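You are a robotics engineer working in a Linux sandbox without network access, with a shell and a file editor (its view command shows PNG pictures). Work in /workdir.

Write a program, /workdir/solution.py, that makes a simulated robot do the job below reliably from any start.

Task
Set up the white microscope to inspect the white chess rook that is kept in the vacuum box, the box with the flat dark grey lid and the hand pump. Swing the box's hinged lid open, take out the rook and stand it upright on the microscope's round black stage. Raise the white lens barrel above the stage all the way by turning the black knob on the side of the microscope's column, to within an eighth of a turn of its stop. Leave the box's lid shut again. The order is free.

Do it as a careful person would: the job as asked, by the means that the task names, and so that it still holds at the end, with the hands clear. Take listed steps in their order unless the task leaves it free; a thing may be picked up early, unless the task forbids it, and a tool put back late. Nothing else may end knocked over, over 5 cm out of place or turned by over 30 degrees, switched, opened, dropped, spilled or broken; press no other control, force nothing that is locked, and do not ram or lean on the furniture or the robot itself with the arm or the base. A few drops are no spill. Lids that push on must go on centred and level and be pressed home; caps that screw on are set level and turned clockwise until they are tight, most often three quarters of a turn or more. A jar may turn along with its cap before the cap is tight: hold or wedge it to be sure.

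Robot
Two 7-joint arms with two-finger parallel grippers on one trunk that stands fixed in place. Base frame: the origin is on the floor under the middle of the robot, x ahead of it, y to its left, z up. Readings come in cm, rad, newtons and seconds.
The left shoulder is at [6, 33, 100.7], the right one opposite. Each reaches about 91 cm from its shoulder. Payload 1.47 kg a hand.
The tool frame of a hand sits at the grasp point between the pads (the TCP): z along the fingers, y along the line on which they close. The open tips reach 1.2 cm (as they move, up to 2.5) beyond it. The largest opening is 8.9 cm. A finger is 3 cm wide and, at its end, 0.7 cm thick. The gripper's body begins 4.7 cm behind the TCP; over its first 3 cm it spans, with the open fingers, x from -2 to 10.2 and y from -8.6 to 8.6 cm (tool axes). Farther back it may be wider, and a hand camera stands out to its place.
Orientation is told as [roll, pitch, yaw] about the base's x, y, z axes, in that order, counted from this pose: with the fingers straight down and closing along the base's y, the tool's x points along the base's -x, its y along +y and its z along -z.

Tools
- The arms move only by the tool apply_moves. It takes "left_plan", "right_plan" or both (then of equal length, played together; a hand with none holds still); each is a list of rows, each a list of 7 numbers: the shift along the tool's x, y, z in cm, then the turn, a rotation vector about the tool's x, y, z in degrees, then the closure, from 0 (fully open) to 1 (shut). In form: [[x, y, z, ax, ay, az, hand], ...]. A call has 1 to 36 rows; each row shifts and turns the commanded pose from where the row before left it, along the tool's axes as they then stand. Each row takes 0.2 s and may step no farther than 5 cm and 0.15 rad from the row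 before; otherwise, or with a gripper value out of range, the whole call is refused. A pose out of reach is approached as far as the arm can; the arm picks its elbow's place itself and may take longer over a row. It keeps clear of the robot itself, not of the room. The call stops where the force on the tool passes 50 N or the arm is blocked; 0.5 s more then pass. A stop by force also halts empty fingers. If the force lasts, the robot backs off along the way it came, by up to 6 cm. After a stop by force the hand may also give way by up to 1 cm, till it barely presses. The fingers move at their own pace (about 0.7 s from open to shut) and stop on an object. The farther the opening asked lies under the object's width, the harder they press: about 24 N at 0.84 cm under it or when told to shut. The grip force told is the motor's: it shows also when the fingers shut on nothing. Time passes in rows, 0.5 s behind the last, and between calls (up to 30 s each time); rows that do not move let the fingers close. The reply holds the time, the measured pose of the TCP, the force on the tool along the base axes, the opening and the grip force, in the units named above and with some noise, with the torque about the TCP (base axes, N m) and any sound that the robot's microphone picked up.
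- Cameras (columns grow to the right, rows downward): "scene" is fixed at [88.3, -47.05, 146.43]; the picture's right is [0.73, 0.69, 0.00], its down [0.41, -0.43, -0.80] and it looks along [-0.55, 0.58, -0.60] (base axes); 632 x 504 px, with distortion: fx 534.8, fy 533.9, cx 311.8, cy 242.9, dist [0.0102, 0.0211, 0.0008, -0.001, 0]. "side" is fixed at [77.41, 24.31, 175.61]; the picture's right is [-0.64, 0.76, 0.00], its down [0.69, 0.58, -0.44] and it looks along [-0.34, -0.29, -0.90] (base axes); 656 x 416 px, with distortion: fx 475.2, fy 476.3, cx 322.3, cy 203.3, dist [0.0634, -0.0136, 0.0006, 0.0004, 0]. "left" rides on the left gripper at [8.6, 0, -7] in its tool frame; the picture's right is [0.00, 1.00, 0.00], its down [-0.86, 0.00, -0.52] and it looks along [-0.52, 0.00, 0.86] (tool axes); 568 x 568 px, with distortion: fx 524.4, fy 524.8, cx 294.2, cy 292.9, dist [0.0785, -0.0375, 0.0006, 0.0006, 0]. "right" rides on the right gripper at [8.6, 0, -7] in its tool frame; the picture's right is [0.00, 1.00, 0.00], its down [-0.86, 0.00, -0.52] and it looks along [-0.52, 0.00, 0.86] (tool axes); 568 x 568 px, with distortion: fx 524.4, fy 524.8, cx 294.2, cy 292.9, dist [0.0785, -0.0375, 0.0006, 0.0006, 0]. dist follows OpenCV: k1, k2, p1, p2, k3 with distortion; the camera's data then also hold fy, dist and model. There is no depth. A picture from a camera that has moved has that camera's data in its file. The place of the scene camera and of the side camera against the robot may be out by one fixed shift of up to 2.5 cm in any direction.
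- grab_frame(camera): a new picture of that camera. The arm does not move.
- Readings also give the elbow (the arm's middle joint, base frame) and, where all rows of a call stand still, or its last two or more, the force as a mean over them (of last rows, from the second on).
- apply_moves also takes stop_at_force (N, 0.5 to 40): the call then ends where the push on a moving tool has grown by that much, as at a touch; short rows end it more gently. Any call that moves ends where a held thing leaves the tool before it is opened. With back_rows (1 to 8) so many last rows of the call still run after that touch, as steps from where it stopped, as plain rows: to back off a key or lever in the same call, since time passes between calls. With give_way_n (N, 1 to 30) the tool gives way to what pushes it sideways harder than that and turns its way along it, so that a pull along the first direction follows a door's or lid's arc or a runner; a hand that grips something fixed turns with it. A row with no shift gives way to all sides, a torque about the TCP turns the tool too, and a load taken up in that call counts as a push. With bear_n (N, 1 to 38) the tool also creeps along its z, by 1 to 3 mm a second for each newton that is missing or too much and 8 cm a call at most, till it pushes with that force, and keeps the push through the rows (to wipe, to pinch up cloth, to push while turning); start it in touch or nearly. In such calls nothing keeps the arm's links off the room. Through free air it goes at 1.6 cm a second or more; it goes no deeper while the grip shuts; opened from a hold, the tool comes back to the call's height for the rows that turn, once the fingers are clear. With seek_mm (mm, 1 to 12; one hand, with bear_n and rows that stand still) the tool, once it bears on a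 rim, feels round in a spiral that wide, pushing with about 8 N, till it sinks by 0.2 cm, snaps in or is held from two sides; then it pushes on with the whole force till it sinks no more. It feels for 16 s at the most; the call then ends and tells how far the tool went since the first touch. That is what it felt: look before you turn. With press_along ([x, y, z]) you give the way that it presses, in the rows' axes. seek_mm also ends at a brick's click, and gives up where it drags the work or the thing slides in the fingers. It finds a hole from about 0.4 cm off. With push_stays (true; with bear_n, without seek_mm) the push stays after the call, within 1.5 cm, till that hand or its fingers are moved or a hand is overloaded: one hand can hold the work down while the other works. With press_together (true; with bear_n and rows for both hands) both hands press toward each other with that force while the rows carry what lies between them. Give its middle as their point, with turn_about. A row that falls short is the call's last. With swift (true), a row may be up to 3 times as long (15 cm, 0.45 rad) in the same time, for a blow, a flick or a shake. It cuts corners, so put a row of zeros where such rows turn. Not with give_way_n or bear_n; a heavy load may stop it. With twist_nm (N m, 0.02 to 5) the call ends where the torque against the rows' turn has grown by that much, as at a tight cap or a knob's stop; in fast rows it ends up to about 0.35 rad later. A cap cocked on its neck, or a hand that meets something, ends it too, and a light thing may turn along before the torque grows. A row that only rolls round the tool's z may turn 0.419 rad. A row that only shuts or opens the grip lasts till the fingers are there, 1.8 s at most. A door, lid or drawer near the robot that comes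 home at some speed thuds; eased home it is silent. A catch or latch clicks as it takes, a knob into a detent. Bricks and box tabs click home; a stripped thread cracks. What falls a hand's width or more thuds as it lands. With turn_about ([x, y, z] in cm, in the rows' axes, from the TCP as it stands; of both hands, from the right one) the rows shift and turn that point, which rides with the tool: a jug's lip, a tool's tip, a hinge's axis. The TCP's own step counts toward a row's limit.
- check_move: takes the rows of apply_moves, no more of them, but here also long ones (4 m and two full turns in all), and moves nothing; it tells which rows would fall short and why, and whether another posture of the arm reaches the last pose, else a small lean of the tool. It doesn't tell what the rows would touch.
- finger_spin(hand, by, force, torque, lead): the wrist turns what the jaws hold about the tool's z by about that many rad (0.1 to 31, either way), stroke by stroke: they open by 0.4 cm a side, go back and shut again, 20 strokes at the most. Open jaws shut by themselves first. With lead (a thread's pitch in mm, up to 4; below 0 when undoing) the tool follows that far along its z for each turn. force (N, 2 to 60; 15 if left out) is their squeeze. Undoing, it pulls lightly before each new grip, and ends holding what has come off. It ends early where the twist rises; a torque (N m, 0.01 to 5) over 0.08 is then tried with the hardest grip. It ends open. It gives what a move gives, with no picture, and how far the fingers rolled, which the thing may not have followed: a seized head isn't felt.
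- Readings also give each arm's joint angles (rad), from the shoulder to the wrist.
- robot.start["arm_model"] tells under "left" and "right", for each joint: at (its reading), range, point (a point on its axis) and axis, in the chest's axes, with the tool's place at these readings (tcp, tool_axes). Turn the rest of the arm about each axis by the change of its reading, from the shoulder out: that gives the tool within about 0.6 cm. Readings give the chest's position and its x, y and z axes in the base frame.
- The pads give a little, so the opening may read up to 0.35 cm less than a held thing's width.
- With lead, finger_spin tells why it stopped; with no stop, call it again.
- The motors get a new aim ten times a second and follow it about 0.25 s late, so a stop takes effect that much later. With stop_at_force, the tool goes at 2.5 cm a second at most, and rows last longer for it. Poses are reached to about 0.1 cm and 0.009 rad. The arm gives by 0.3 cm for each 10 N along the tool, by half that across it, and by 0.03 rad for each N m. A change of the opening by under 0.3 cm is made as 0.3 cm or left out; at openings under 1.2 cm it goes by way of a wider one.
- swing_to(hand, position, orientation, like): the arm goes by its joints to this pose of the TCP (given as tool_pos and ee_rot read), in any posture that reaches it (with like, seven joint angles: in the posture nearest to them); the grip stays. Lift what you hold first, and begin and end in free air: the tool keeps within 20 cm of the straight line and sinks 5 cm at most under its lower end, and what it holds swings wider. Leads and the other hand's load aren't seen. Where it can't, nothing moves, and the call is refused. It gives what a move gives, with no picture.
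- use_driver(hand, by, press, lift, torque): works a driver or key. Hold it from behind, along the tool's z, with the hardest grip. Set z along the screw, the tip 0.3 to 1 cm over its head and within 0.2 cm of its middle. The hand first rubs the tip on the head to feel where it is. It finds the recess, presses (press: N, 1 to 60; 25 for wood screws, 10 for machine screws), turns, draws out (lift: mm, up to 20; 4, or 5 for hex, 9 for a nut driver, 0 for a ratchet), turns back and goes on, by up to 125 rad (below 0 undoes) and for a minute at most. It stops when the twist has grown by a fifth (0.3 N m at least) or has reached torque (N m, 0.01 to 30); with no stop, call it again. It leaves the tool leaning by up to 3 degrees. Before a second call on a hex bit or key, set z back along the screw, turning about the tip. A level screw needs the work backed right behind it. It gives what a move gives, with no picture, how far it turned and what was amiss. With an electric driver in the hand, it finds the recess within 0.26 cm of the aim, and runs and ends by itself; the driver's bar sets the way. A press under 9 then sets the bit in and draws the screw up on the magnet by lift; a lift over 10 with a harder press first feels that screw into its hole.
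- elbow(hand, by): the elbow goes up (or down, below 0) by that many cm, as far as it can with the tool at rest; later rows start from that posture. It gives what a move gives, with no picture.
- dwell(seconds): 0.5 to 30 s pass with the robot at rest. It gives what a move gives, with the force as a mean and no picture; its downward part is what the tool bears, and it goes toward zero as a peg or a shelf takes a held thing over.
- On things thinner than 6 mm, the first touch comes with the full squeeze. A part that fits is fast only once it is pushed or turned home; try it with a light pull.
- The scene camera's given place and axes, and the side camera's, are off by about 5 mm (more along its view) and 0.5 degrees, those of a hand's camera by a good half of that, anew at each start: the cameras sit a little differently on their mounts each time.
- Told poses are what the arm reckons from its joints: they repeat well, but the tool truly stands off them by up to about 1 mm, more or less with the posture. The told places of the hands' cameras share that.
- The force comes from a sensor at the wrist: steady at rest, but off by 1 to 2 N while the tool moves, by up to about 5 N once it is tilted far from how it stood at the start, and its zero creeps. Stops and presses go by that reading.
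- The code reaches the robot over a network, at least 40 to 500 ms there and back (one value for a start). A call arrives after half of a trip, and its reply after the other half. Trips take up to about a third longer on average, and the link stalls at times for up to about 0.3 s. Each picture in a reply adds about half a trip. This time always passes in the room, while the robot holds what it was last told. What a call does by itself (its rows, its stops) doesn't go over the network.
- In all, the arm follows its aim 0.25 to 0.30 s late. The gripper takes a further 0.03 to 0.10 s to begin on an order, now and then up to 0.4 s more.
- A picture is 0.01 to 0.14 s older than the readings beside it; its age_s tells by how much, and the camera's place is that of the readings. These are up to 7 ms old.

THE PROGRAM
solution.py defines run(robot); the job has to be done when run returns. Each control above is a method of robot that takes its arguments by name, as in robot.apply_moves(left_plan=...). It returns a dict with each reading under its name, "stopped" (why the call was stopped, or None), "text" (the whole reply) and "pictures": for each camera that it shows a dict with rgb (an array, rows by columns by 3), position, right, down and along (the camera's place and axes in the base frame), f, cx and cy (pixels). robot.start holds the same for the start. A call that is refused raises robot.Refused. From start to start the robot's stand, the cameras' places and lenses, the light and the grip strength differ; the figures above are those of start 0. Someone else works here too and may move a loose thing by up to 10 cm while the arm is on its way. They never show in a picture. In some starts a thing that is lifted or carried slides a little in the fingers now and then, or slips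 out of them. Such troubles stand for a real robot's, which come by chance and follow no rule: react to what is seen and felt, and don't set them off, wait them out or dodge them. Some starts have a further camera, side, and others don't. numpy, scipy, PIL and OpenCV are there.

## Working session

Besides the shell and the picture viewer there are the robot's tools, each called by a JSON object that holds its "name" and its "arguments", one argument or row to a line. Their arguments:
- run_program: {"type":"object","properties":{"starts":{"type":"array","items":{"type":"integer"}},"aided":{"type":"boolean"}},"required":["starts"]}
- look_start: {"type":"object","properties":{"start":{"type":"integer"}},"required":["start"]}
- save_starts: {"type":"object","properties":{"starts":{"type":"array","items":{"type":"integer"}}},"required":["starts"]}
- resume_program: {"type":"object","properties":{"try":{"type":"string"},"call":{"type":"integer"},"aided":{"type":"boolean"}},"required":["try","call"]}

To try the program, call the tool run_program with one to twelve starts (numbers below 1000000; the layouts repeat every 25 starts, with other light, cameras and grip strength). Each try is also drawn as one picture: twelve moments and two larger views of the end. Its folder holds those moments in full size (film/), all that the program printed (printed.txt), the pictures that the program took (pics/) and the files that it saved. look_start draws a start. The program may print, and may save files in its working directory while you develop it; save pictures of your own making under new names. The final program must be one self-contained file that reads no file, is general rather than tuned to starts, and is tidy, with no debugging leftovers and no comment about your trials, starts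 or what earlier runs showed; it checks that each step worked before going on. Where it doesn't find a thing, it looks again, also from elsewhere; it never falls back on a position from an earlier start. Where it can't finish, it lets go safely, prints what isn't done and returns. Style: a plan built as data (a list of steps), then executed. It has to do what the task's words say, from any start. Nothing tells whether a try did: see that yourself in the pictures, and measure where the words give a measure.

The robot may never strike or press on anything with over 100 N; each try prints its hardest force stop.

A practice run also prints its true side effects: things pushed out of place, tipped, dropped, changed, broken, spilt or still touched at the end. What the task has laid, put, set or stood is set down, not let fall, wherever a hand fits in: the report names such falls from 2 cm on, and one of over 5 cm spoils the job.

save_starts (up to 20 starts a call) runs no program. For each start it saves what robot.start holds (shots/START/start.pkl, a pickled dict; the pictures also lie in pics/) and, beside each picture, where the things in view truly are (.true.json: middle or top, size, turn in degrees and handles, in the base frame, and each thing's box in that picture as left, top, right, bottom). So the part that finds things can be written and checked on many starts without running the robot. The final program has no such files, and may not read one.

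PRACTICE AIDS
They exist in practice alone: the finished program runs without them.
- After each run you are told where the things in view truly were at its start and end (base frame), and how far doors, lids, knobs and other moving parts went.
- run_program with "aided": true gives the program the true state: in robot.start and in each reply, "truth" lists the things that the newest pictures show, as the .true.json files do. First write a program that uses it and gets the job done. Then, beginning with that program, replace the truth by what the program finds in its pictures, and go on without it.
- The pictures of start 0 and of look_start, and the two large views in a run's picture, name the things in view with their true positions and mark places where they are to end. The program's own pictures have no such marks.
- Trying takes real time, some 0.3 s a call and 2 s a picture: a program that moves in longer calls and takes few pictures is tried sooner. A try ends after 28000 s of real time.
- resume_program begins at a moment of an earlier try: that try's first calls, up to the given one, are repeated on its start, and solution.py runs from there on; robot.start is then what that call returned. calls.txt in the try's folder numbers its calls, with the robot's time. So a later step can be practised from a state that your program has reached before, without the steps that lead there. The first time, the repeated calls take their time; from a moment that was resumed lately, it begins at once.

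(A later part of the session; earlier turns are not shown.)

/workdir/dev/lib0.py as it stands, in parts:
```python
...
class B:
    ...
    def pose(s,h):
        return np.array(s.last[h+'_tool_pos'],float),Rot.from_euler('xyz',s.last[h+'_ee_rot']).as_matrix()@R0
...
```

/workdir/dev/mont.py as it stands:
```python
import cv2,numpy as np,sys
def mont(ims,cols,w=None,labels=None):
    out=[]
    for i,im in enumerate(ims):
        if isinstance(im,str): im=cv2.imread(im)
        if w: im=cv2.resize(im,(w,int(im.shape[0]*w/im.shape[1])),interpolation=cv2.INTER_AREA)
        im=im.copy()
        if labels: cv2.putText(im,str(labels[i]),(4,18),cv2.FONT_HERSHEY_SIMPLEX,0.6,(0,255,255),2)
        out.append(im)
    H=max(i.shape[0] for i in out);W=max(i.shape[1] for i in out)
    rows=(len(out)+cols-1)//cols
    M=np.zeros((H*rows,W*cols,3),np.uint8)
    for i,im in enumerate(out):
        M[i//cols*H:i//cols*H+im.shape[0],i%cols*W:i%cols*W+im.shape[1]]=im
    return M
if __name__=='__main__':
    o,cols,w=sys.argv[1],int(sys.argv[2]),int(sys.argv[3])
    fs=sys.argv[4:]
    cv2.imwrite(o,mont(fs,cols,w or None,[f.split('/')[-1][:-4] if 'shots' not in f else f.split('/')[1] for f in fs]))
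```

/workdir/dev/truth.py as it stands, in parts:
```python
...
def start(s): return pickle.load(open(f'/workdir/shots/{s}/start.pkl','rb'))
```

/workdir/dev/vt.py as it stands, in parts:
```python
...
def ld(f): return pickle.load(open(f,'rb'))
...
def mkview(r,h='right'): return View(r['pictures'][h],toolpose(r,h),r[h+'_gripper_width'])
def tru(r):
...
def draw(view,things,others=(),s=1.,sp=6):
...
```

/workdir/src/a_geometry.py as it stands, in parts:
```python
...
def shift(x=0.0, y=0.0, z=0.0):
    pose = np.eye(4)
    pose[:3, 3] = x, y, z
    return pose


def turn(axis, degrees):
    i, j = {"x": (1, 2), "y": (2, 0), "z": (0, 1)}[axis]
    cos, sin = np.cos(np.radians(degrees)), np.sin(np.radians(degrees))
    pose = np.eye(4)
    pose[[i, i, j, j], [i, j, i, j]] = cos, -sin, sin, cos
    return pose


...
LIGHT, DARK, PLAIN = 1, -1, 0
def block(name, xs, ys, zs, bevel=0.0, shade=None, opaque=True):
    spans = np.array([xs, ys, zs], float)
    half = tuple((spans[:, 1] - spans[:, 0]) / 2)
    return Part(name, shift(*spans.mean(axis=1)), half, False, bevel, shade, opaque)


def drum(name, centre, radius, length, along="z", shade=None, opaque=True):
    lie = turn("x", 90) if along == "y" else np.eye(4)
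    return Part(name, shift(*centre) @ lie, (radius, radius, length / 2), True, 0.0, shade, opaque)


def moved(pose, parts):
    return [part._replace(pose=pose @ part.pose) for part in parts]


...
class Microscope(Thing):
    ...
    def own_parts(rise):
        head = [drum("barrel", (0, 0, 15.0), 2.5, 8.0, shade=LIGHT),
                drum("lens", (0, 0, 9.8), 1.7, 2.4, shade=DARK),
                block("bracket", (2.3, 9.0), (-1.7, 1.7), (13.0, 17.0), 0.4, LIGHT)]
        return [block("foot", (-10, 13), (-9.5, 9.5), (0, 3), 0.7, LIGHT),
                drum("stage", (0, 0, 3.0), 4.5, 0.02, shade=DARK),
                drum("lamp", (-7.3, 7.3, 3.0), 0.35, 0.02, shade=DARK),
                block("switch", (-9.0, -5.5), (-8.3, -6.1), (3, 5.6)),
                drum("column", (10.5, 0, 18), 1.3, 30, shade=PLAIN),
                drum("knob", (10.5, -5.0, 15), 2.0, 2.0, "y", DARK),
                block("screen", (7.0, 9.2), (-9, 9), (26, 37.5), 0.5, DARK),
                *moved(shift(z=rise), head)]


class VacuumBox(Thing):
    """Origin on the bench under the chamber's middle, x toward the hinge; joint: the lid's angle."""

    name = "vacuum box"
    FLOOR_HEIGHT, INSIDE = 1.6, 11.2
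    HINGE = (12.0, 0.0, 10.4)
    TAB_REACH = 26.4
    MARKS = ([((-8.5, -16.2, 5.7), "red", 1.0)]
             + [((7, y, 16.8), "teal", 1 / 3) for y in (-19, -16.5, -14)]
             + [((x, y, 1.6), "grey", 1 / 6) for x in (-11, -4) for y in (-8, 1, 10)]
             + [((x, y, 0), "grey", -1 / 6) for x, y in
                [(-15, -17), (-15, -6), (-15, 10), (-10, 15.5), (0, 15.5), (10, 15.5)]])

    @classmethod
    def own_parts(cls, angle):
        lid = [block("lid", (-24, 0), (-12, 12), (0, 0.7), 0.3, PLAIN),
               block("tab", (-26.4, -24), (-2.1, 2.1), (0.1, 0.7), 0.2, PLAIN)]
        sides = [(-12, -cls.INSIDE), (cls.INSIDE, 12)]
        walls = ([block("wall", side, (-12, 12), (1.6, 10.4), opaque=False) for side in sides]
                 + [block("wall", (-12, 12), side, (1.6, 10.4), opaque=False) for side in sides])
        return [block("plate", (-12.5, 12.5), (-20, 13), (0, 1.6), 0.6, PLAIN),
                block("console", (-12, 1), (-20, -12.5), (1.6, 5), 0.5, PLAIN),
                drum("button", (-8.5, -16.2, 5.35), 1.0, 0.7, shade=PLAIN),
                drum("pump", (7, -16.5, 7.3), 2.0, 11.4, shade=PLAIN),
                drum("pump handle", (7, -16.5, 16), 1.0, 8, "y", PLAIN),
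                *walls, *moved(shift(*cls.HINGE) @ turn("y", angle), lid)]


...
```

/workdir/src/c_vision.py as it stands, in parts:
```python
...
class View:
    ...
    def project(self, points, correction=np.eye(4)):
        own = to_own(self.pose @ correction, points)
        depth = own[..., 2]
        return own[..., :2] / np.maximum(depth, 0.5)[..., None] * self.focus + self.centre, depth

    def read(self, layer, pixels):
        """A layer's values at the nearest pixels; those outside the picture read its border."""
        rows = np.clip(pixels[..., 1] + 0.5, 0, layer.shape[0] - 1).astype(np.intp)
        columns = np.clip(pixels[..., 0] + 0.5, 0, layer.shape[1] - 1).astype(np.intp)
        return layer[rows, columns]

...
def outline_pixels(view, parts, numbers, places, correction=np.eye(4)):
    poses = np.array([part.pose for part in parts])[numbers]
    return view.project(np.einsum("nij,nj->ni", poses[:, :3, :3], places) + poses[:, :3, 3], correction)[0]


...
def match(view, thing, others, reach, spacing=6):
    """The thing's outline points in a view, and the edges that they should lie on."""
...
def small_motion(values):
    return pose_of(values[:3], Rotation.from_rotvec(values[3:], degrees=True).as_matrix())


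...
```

View /workdir/view/a.png

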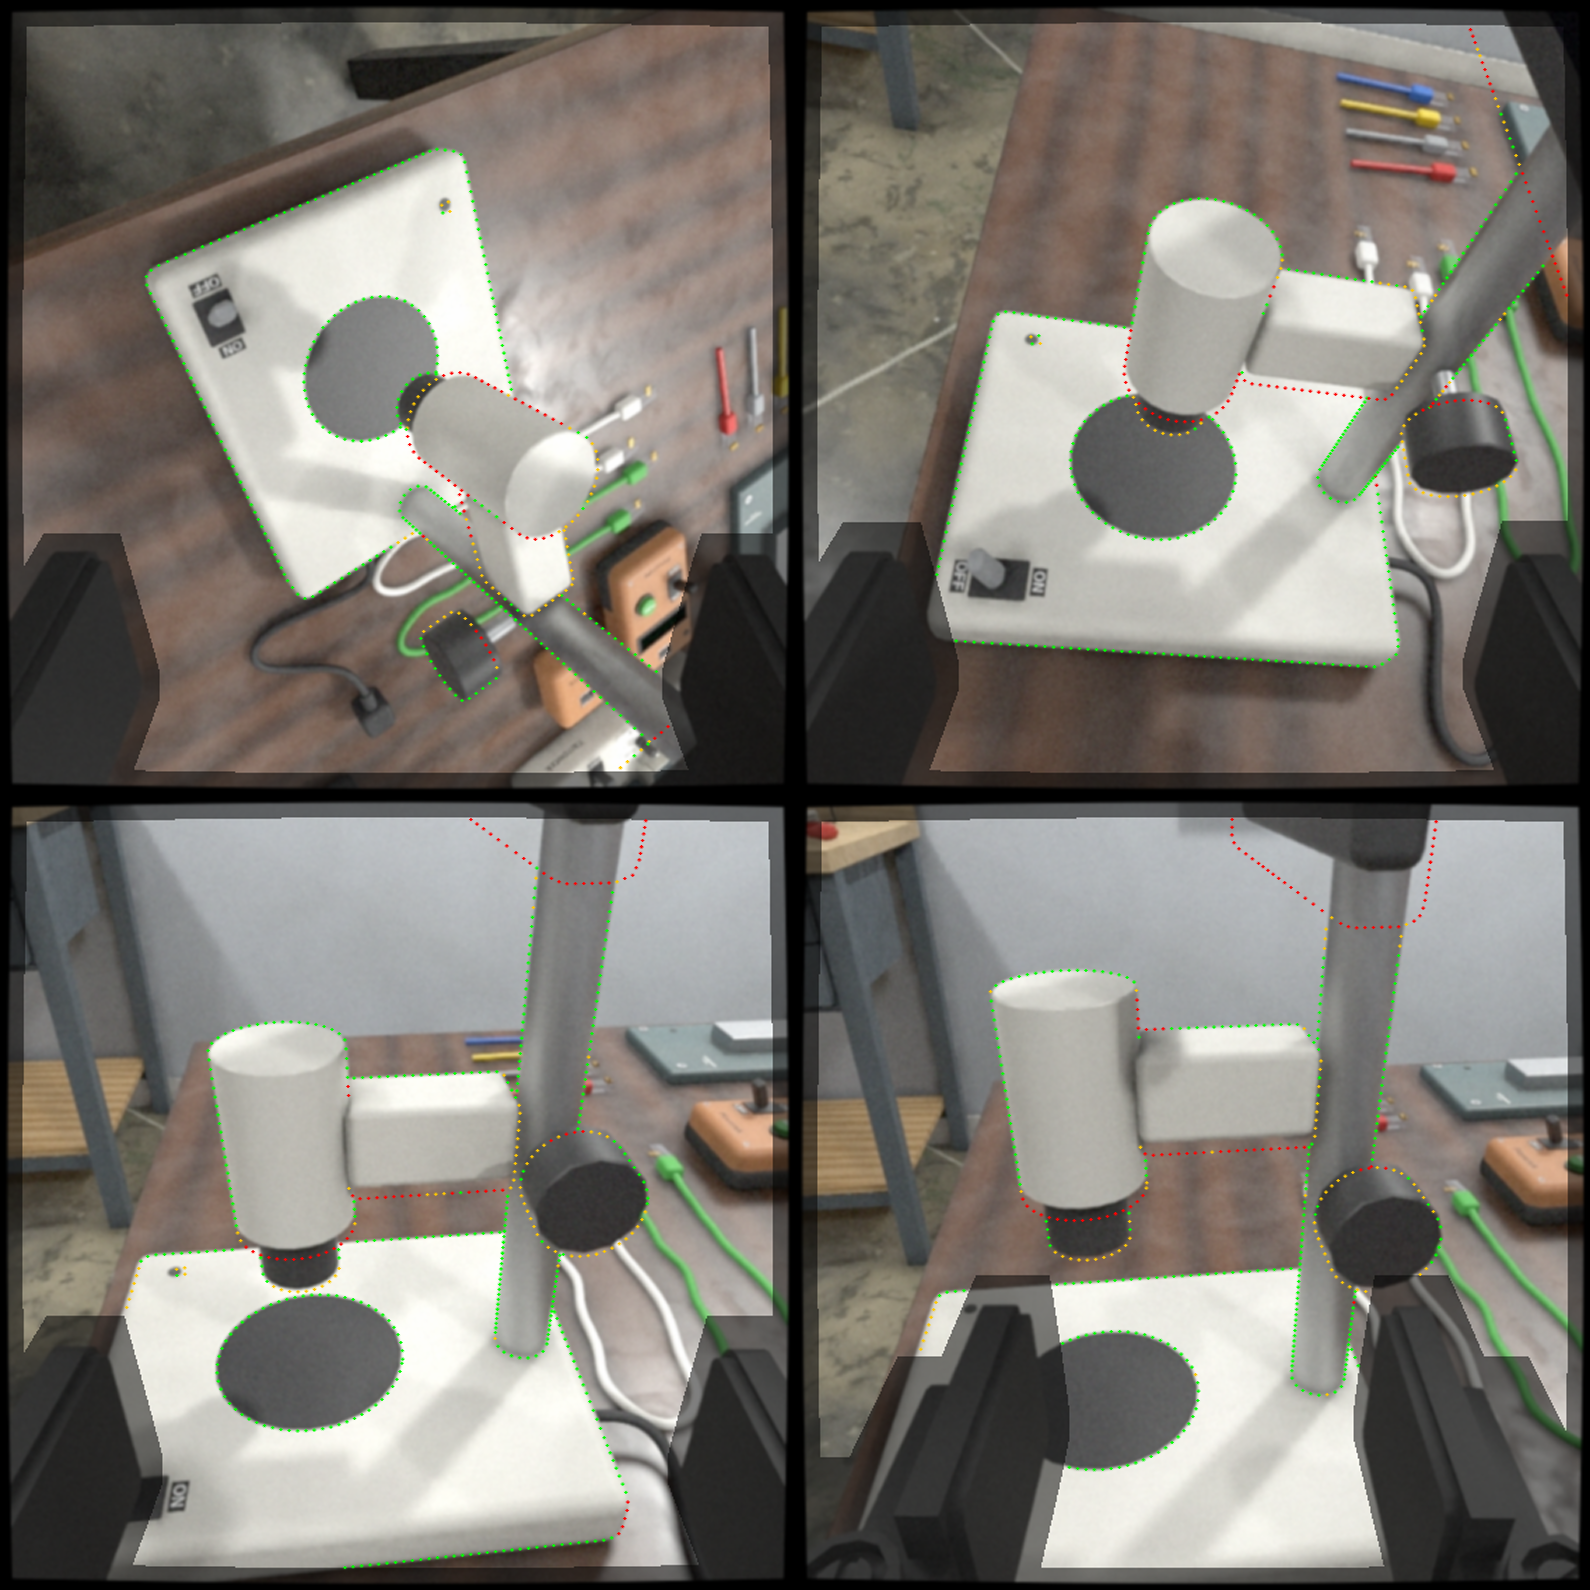

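```bash
cd /workdir; cat > dev/calib.py <<'E'
exec(open('/workdir/dev/vt.py').read())
def calibrate(kind,key,P0,build,groups,reaches=(10,6,4,3,3),others=lambda r:[]):
    names=list(P0); x0=np.array([P0[n] for n in names],float)
    data=[]
    for g,rs in enumerate(groups):
        for r,h in rs:
            t=tru(r)
            if key in t: data.append((g,mkview(r,h),t[key],others(r)))
    told=[d[1].pose for d in data]
    x=np.r_[x0,np.zeros(6*len(groups))]; n=len(names)
    def setp(x): kind.own_parts=staticmethod(lambda j,P=dict(zip(names,x[:n])): build(P,j))
    for reach in reaches:
        setp(x)
        for d,p in zip(data,told): d[1].pose=p@small_motion(x[n+6*d[0]:n+6*d[0]+6])
        M=[]
        for g,v,t,o in data:
            m=match(v,t,o,reach,5); parts=t.parts()
            M.append((m,m[1]/np.array([parts[k].half for k in m[0]]).reshape(-1,3)))
        for d,p in zip(data,told): d[1].pose=p
        def f(x):
            setp(x); e=[(x[:n]-x0)/1.,x[n:]/.3]
            for (g,v,t,o),((nu,pl,no,ed,_,cl),rel) in zip(data,M):
                if len(nu)==0: continue
                parts=t.parts(); pl=rel*np.array([p.half for p in parts])[nu]
                px=outline_pixels(v,parts,nu,pl,small_motion(x[n+6*g:n+6*g+6]))
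                off=((px-ed)*no).sum(1)/(reach/4); e.append(np.sqrt(cl*np.log1p(off**2))*np.sign(off))
            return np.concatenate(e)
        x=least_squares(f,x,max_nfev=8).x
    setp(x)
    for d,p in zip(data,told): d[1].pose=p@small_motion(x[n+6*d[0]:n+6*d[0]+6])
    print({k:round(float(v),2) for k,v in zip(names,x)}); print(x[n:].reshape(-1,6))
    return data
E
cat > /tmp/t2.py <<'E'
exec(open('/workdir/dev/calib.py').read())
P0=dict(br=2.5,b0=11.5,b1=19,lr=1.65,l0=8.8,k0=2.3,k1=9,ky=1.7,kz0=13.5,kz1=17,kr=1.9,kn0=-6,kn1=-4,cr=1.3,s0=7,s1=9,sy=9,sz=28,sr=4.5,sh=3,lx=-7.5,ly=7.3,fx0=-10,fx1=13,fy=9.5)
def build(P,rise):
    head=[drum('barrel',(0,0,(P['b0']+P['b1'])/2),P['br'],P['b1']-P['b0'],shade=PLAIN),drum('lens',(0,0,(P['l0']+P['b0'])/2),P['lr'],P['b0']-P['l0'],shade=DARK),
      block('bracket',(P['k0'],P['k1']),(-P['ky'],P['ky']),(P['kz0'],P['kz1']),.4,PLAIN)]
    return [block('foot',(P['fx0'],P['fx1']),(-P['fy'],P['fy']),(0,3),.7,LIGHT),drum('stage',(0,0,P['sh']),P['sr'],.02,shade=DARK),drum('lamp',(P['lx'],P['ly'],3),.3,.02,shade=DARK),
      block("switch", (-9.0, -5.5), (-8.3, -6.1), (3, 5.6)),drum('column',(10.5,0,18),P['cr'],30,shade=PLAIN),drum('knob',(10.5,(P['kn0']+P['kn1'])/2,15),P['kr'],P['kn1']-P['kn0'],'y',DARK),
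      block('screen',(P['s0'],P['s1']),(-P['sy'],P['sy']),(P['sz'],37.5),.5,DARK),*moved(shift(z=rise),head)]
G=[[(ld(f),'right') for f in sorted(glob.glob(f'/workdir/runs/{d}/mic*.pkl')+glob.glob(f'/workdir/runs/{d}/knob*.pkl'))] for d in ('007_start2','007_start3')]
def st(i):
    import json
    r=ld(f'/workdir/shots/{i}/start.pkl'); f=glob.glob(f'/workdir/shots/{i}/**/*left*.true.json',recursive=True)[0]; j=json.load(open(f)); r['truth']=j if isinstance(j,list) else j.get('things',j); return r
G+=[[(st(i),'left')] for i in (0,1,4)]
data=calibrate(Microscope,'mic',P0,build,G)
cv2.imwrite('/workdir/view/a.png',mont([draw(v,[t]) for g,v,t,o in data][2:],4,480))
E
cat dev/truth.py; time python /tmp/t2.py
```

```text
import json,glob,pickle,numpy as np,os
def truth(s):
    T={}
    for f in glob.glob(f'/workdir/shots/{s}/pics/*.true.json'):
        for t in json.load(open(f))['things']:
            T.setdefault(t['name'],t)
    return T
def start(s): return pickle.load(open(f'/workdir/shots/{s}/start.pkl','rb'))
{'br': 2.5, 'b0': 11.45, 'b1': 18.86, 'lr': 1.67, 'l0': 8.66, 'k0': 2.31, 'k1': 8.89, 'ky': 1.63, 'kz0': 13.44, 'kz1': 16.9, 'kr': 1.94, 'kn0': -5.95, 'kn1': -3.66, 'cr': 1.29, 's0': 8.0, 's1': 8.58, 'sy': 8.46, 'sz': 26.91, 'sr': 4.46, 'sh': 3.0, 'lx': -7.5, 'ly': 7.24, 'fx0': -10.0, 'fx1': 12.99, 'fy': 9.49}
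[[ 0.11 -0.23 -0.12  0.07 -0.06 -0.24]
 [-0.14 -0.04 -0.29  0.72  0.21  0.27]
 [ 0.03  0.12  0.32  0.1   0.1  -0.2 ]
 [-0.04 -0.19  0.11  0.06 -0.14 -0.04]
 [-0.09 -0.28  0.41  0.29  0.14 -0.33]]
real	0m8.829s
user	0m12.930s
sys	0m0.204s
```

View /workdir/view/a.png

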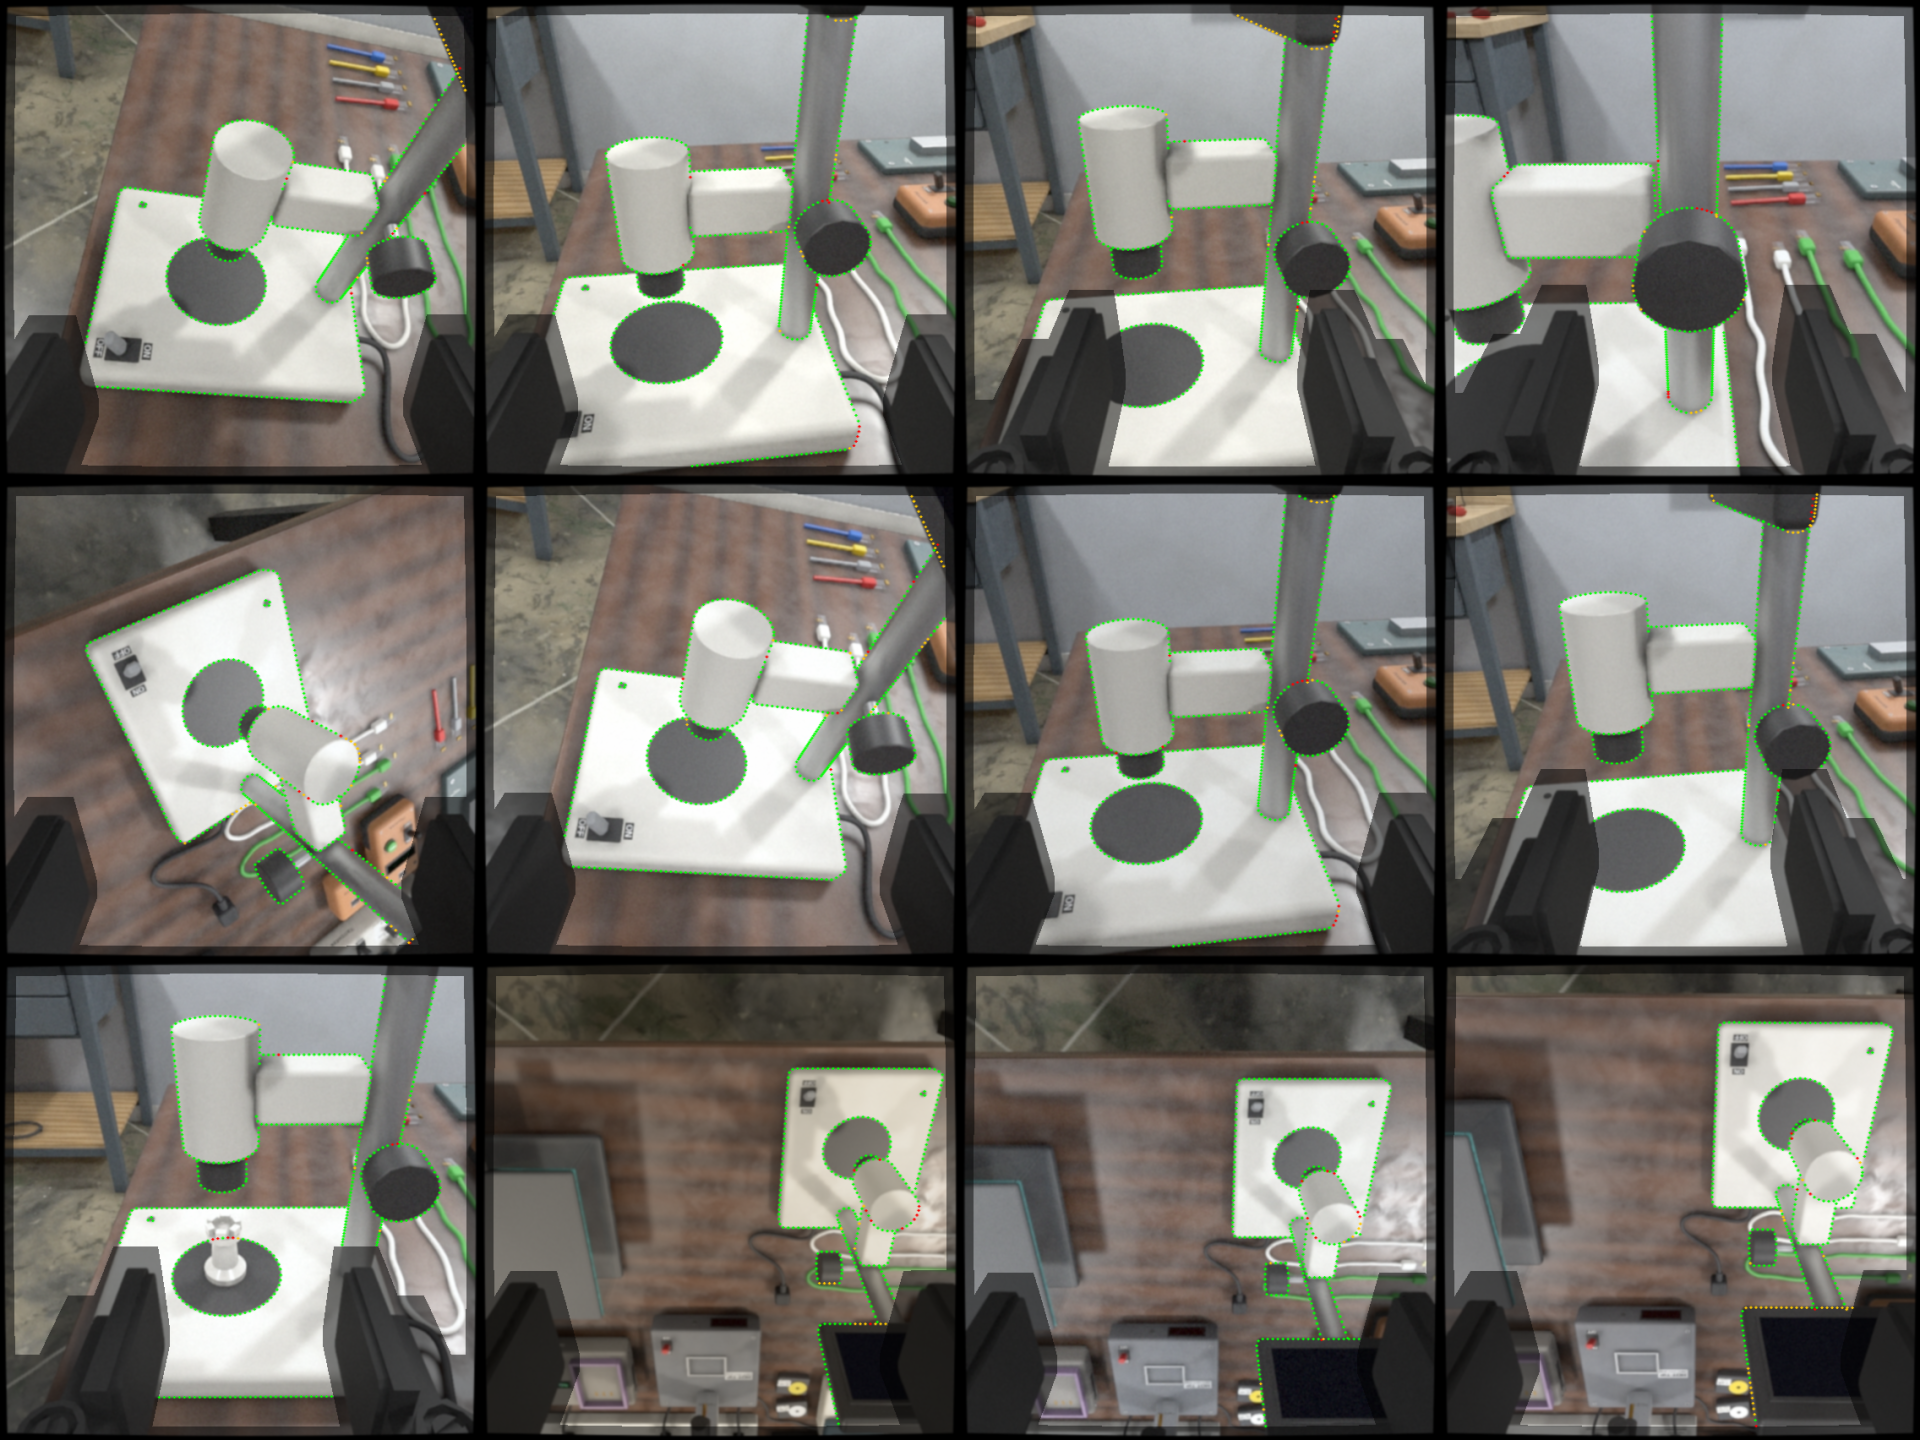

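```bash
cd /workdir; python - <<'E'
s=open('src/a_geometry.py').read()
a=s.index('        head = [drum("barrel"'); b=s.index('class VacuumBox')
s=s[:a]+'''        head = [drum("barrel", (0, 0, 15.15), 2.5, 7.4, shade=PLAIN),
                drum("lens", (0, 0, 10.05), 1.67, 2.8, shade=DARK),
                block("bracket", (2.3, 8.9), (-1.63, 1.63), (13.45, 16.9), 0.4, PLAIN)]
        return [block("foot", (-10, 13), (-9.5, 9.5), (0, 3), 0.7, LIGHT),
                drum("stage", (0, 0, 3.0), 4.46, 0.02, shade=DARK),
                drum("lamp", (-7.5, 7.25, 3.0), 0.3, 0.02, shade=DARK),
                block("switch", (-9.0, -5.5), (-8.3, -6.1), (3, 5.6)),
                drum("column", (10.5, 0, 18), 1.3, 30, shade=PLAIN),
                drum("knob", (10.5, -4.83, 15), 1.95, 2.3, "y", DARK),
                block("screen", (6.5, 12.5), (-9, 9), (26, 37.5)),
                *moved(shift(z=rise), head)]


'''+s[b:]
open('src/a_geometry.py','w').write(s)
E
cat >> dev/vt.py <<'E'
def st(i):
    import json
    r=ld(f'/workdir/shots/{i}/start.pkl'); T={}
    for f in glob.glob(f'/workdir/shots/{i}/pics/*.true.json'):
        for t in json.load(open(f))['things']: T.setdefault(t['name'],t)
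    r['truth']=list(T.values()); return r
E
cat > /tmp/t3.py <<'E'
exec(open('/workdir/dev/vt.py').read())
ims=[]
for d,n in [('007_start3','box0'),('007_start3','box1'),('007_start3','tab_pre'),('007_start2','lid_open'),('007_start2','box2'),('007_start3','box3')]:
    r=ld(f'/workdir/runs/{d}/{n}.pkl'); v=mkview(r); t=tru(r)
    v.pose=v.pose@small_motion([0.11,-0.23,-0.12,0.07,-0.06,-0.24] if d[-1]=='2' else [-0.14,-0.04,-0.29,0.72,0.21,0.27])
    ims.append(draw(v,[t['box']],s=1.15))
cv2.imwrite('/workdir/view/a.png',mont(ims,3))
E
python /tmp/t3.py
```

```text
(no output)
```

View /workdir/view/a.png

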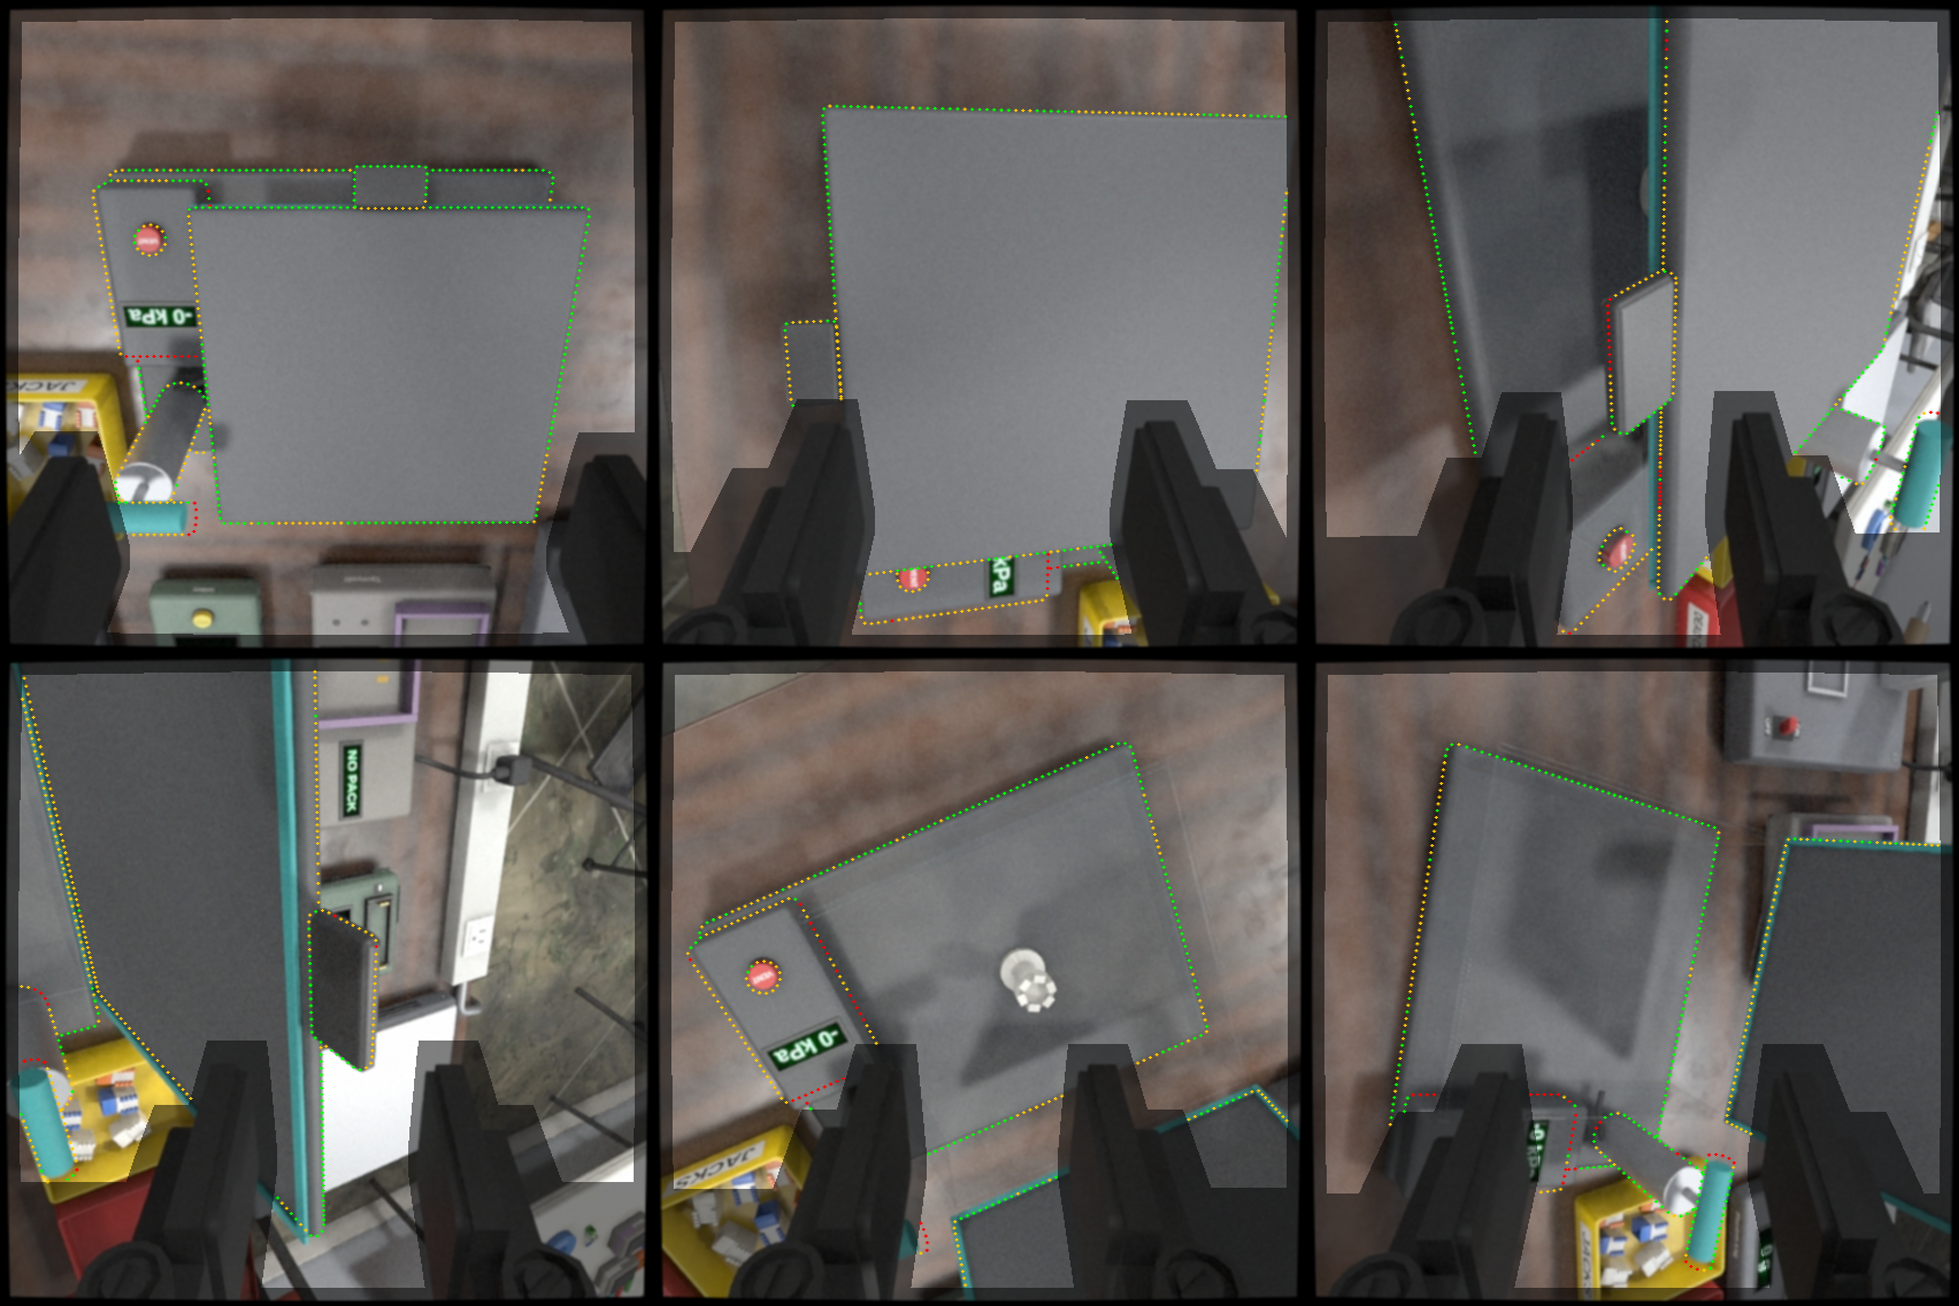

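```bash
cd /workdir; cat > /tmp/t4.py <<'E'
exec(open('/workdir/dev/calib.py').read())
P0=dict(lx0=-24,lx1=0,ly=12,lz0=0,lz1=.8,gx0=-23.8,gx1=-.2,gy=11.8,gz=-.3,tx=-26.4,ty=2.1,tz0=0,tz1=.8,px0=-12.5,px1=12.5,py0=-20,py1=13,cx0=-12,cx1=2,cy0=-19.7,cy1=-12.7,cz=5,br=.9,bz=5.7,pr=1.9,pz=13,hr=.95,hl=7,hz=16)
def build(P,a):
    lid=[block('lid',(P['lx0'],P['lx1']),(-P['ly'],P['ly']),(P['lz0'],P['lz1']),.2,PLAIN),block('gasket',(P['gx0'],P['gx1']),(-P['gy'],P['gy']),(P['gz'],P['lz0']),0,PLAIN),block('tab',(P['tx'],-24),(-P['ty'],P['ty']),(P['tz0'],P['tz1']),.2,PLAIN)]
    return [block('plate',(P['px0'],P['px1']),(P['py0'],P['py1']),(0,1.6),.5,PLAIN),block('console',(P['cx0'],P['cx1']),(P['cy0'],P['cy1']),(1.6,P['cz']),.4,PLAIN),
       drum('button',(-8.5,-16.2,(5+P['bz'])/2),P['br'],P['bz']-5,shade=PLAIN),drum('pump',(7,-16.5,(1.6+P['pz'])/2),P['pr'],P['pz']-1.6,shade=PLAIN),drum('h',(7,-16.5,P['hz']),P['hr'],P['hl'],'y',PLAIN),*moved(shift(12,0,10.4)@turn('y',a),lid)]
def fs(d,ns): return [(ld(f'/workdir/runs/{d}/{n}.pkl'),'right') for n in ns]
G=[fs('007_start2',['box0','box1','box2','tab_pre','lid_open','rook_above']),fs('007_start3',['box0','box1','box2','tab_pre','lid_open','rook_above']),fs('005_start0',['rook0','rook1','tab_pre']),fs('005_start1',['rook0','rook1','tab_pre'])]
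G+=[[(st(i),'right')] for i in (4,5,6)]
data=calibrate(VacuumBox,'box',P0,build,G)
cv2.imwrite('/workdir/view/a.png',mont([draw(v,[t]) for g,v,t,o in data][6:],5,390))
E
time python /tmp/t4.py
```

```text
{'lx0': -23.94, 'lx1': -0.0, 'ly': 11.96, 'lz0': -0.24, 'lz1': 0.79, 'gx0': -24.12, 'gx1': -0.07, 'gy': 12.07, 'gz': -0.22, 'tx': -26.63, 'ty': 2.19, 'tz0': 0.14, 'tz1': 0.66, 'px0': -12.5, 'px1': 12.49, 'py0': -20.01, 'py1': 12.98, 'cx0': -12.03, 'cx1': 1.99, 'cy0': -19.75, 'cy1': -12.74, 'cz': 5.0, 'br': 0.84, 'bz': 5.71, 'pr': 1.99, 'pz': 13.04, 'hr': 0.99, 'hl': 6.83, 'hz': 16.07}
[[ 0.12 -0.21 -0.29 -0.02 -0.01 -0.3 ]
 [-0.13 -0.12 -0.41  0.56  0.23  0.28]
 [-0.13  0.35  0.    0.34 -0.05 -0.06]
 [-0.06 -0.22 -0.09 -0.22  0.25 -0.2 ]
 [-0.46 -0.86  0.26 -0.85 -0.13 -0.03]
 [-0.26 -0.15 -0.44  0.25  0.11  0.04]
 [-0.23  0.01 -0.59 -0.09  0.5  -0.23]]
real	0m16.006s
user	0m22.864s
sys	0m0.260s
```

View /workdir/view/a.png

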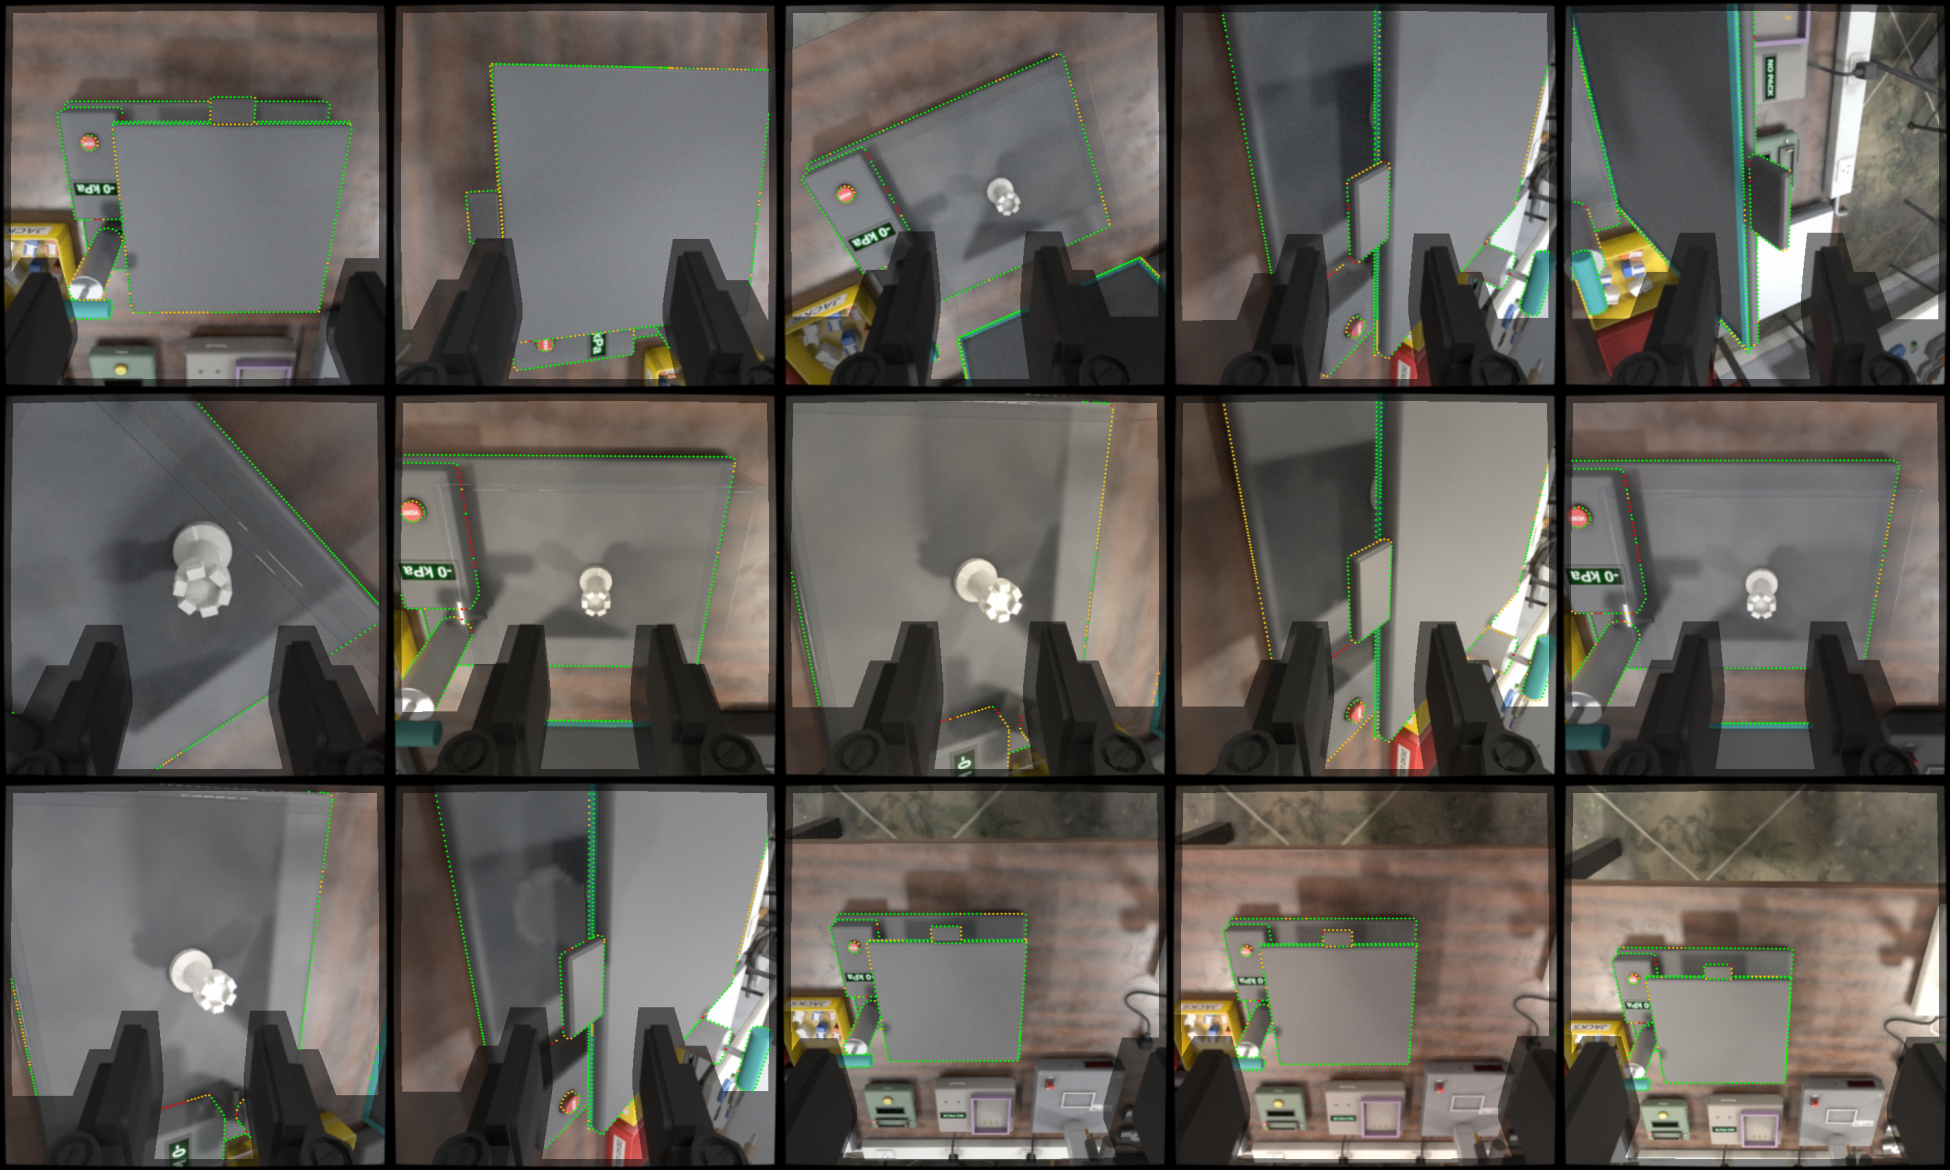

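```bash
cd /workdir; python - <<'E'
s=open('src/a_geometry.py').read()
s=s.replace('''block("lid", (-24, 0), (-12, 12), (0, 0.7), 0.3, PLAIN),
               block("tab", (-26.4, -24), (-2.1, 2.1), (0.1, 0.7), 0.2, PLAIN)]''','''block("lid", (-24, 0), (-12, 12), (-0.25, 0.8), 0.2, PLAIN),
               block("tab", (-26.55, -23.8), (-2.2, 2.2), (0.1, 0.7), 0.2, PLAIN)]''')
s=s.replace('(0, 1.6), 0.6, PLAIN)','(0, 1.6), 0.5, PLAIN)').replace('(-12, 1), (-20, -12.5), (1.6, 5), 0.5','(-12, 2), (-19.75, -12.75), (1.6, 5), 0.4').replace('5.35), 1.0, 0.7','5.35), 0.85, 0.7').replace('(7, -16.5, 16), 1.0, 8,','(7, -16.5, 16), 1.0, 6.9,')
open('src/a_geometry.py','w').write(s)
E
cat > /tmp/t5.py <<'E'
exec(open('/workdir/dev/calib.py').read())
P0=dict(fr=1.6,f1=-1.9,sr=.95,cr=1.3,c0=1.2,c1=2.6)
def build(P,lean):
    return moved(turn('y',lean),[drum('f',(0,0,(-2.6+P['f1'])/2),P['fr'],P['f1']+2.6,shade=PLAIN),drum('s',(0,0,(P['f1']+P['c0'])/2),P['sr'],P['c0']-P['f1'],shade=PLAIN),drum('c',(0,0,(P['c0']+P['c1'])/2),P['cr'],P['c1']-P['c0'],shade=PLAIN)])
def fs(d,ns): return [(ld(f'/workdir/runs/{d}/{n}.pkl'),'right') for n in ns]
G=[fs('007_start3',['box2','rook_above','held0','held1','stood','side_pre','held2','held3','held4','placed','mic4']),fs('006_start0',['held_low','held_top','side12','side6','stood'])]
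data=calibrate(Rook,'rook',P0,build,G)
ims=[]
for g,v,t,o in data:
    c=v.project(t.position)[0]; im=draw(v,[t],s=2); im=np.pad(im,((220,220),(220,220),(0,0))); x,y=(2*c).astype(int); ims.append(im[y:y+440,x:x+440])
cv2.imwrite('/workdir/view/a.png',mont(ims,4))
E
time python /tmp/t5.py
```

```text
{'fr': 1.72, 'f1': -1.93, 'sr': 1.03, 'cr': 1.38, 'c0': 1.11, 'c1': 2.56}
[[-0.04 -0.13 -0.6   0.67  0.08  0.33]
 [-0.15 -0.25 -0.31 -1.07 -0.11 -0.22]]
real	0m2.115s
user	0m3.320s
sys	0m0.242s
```

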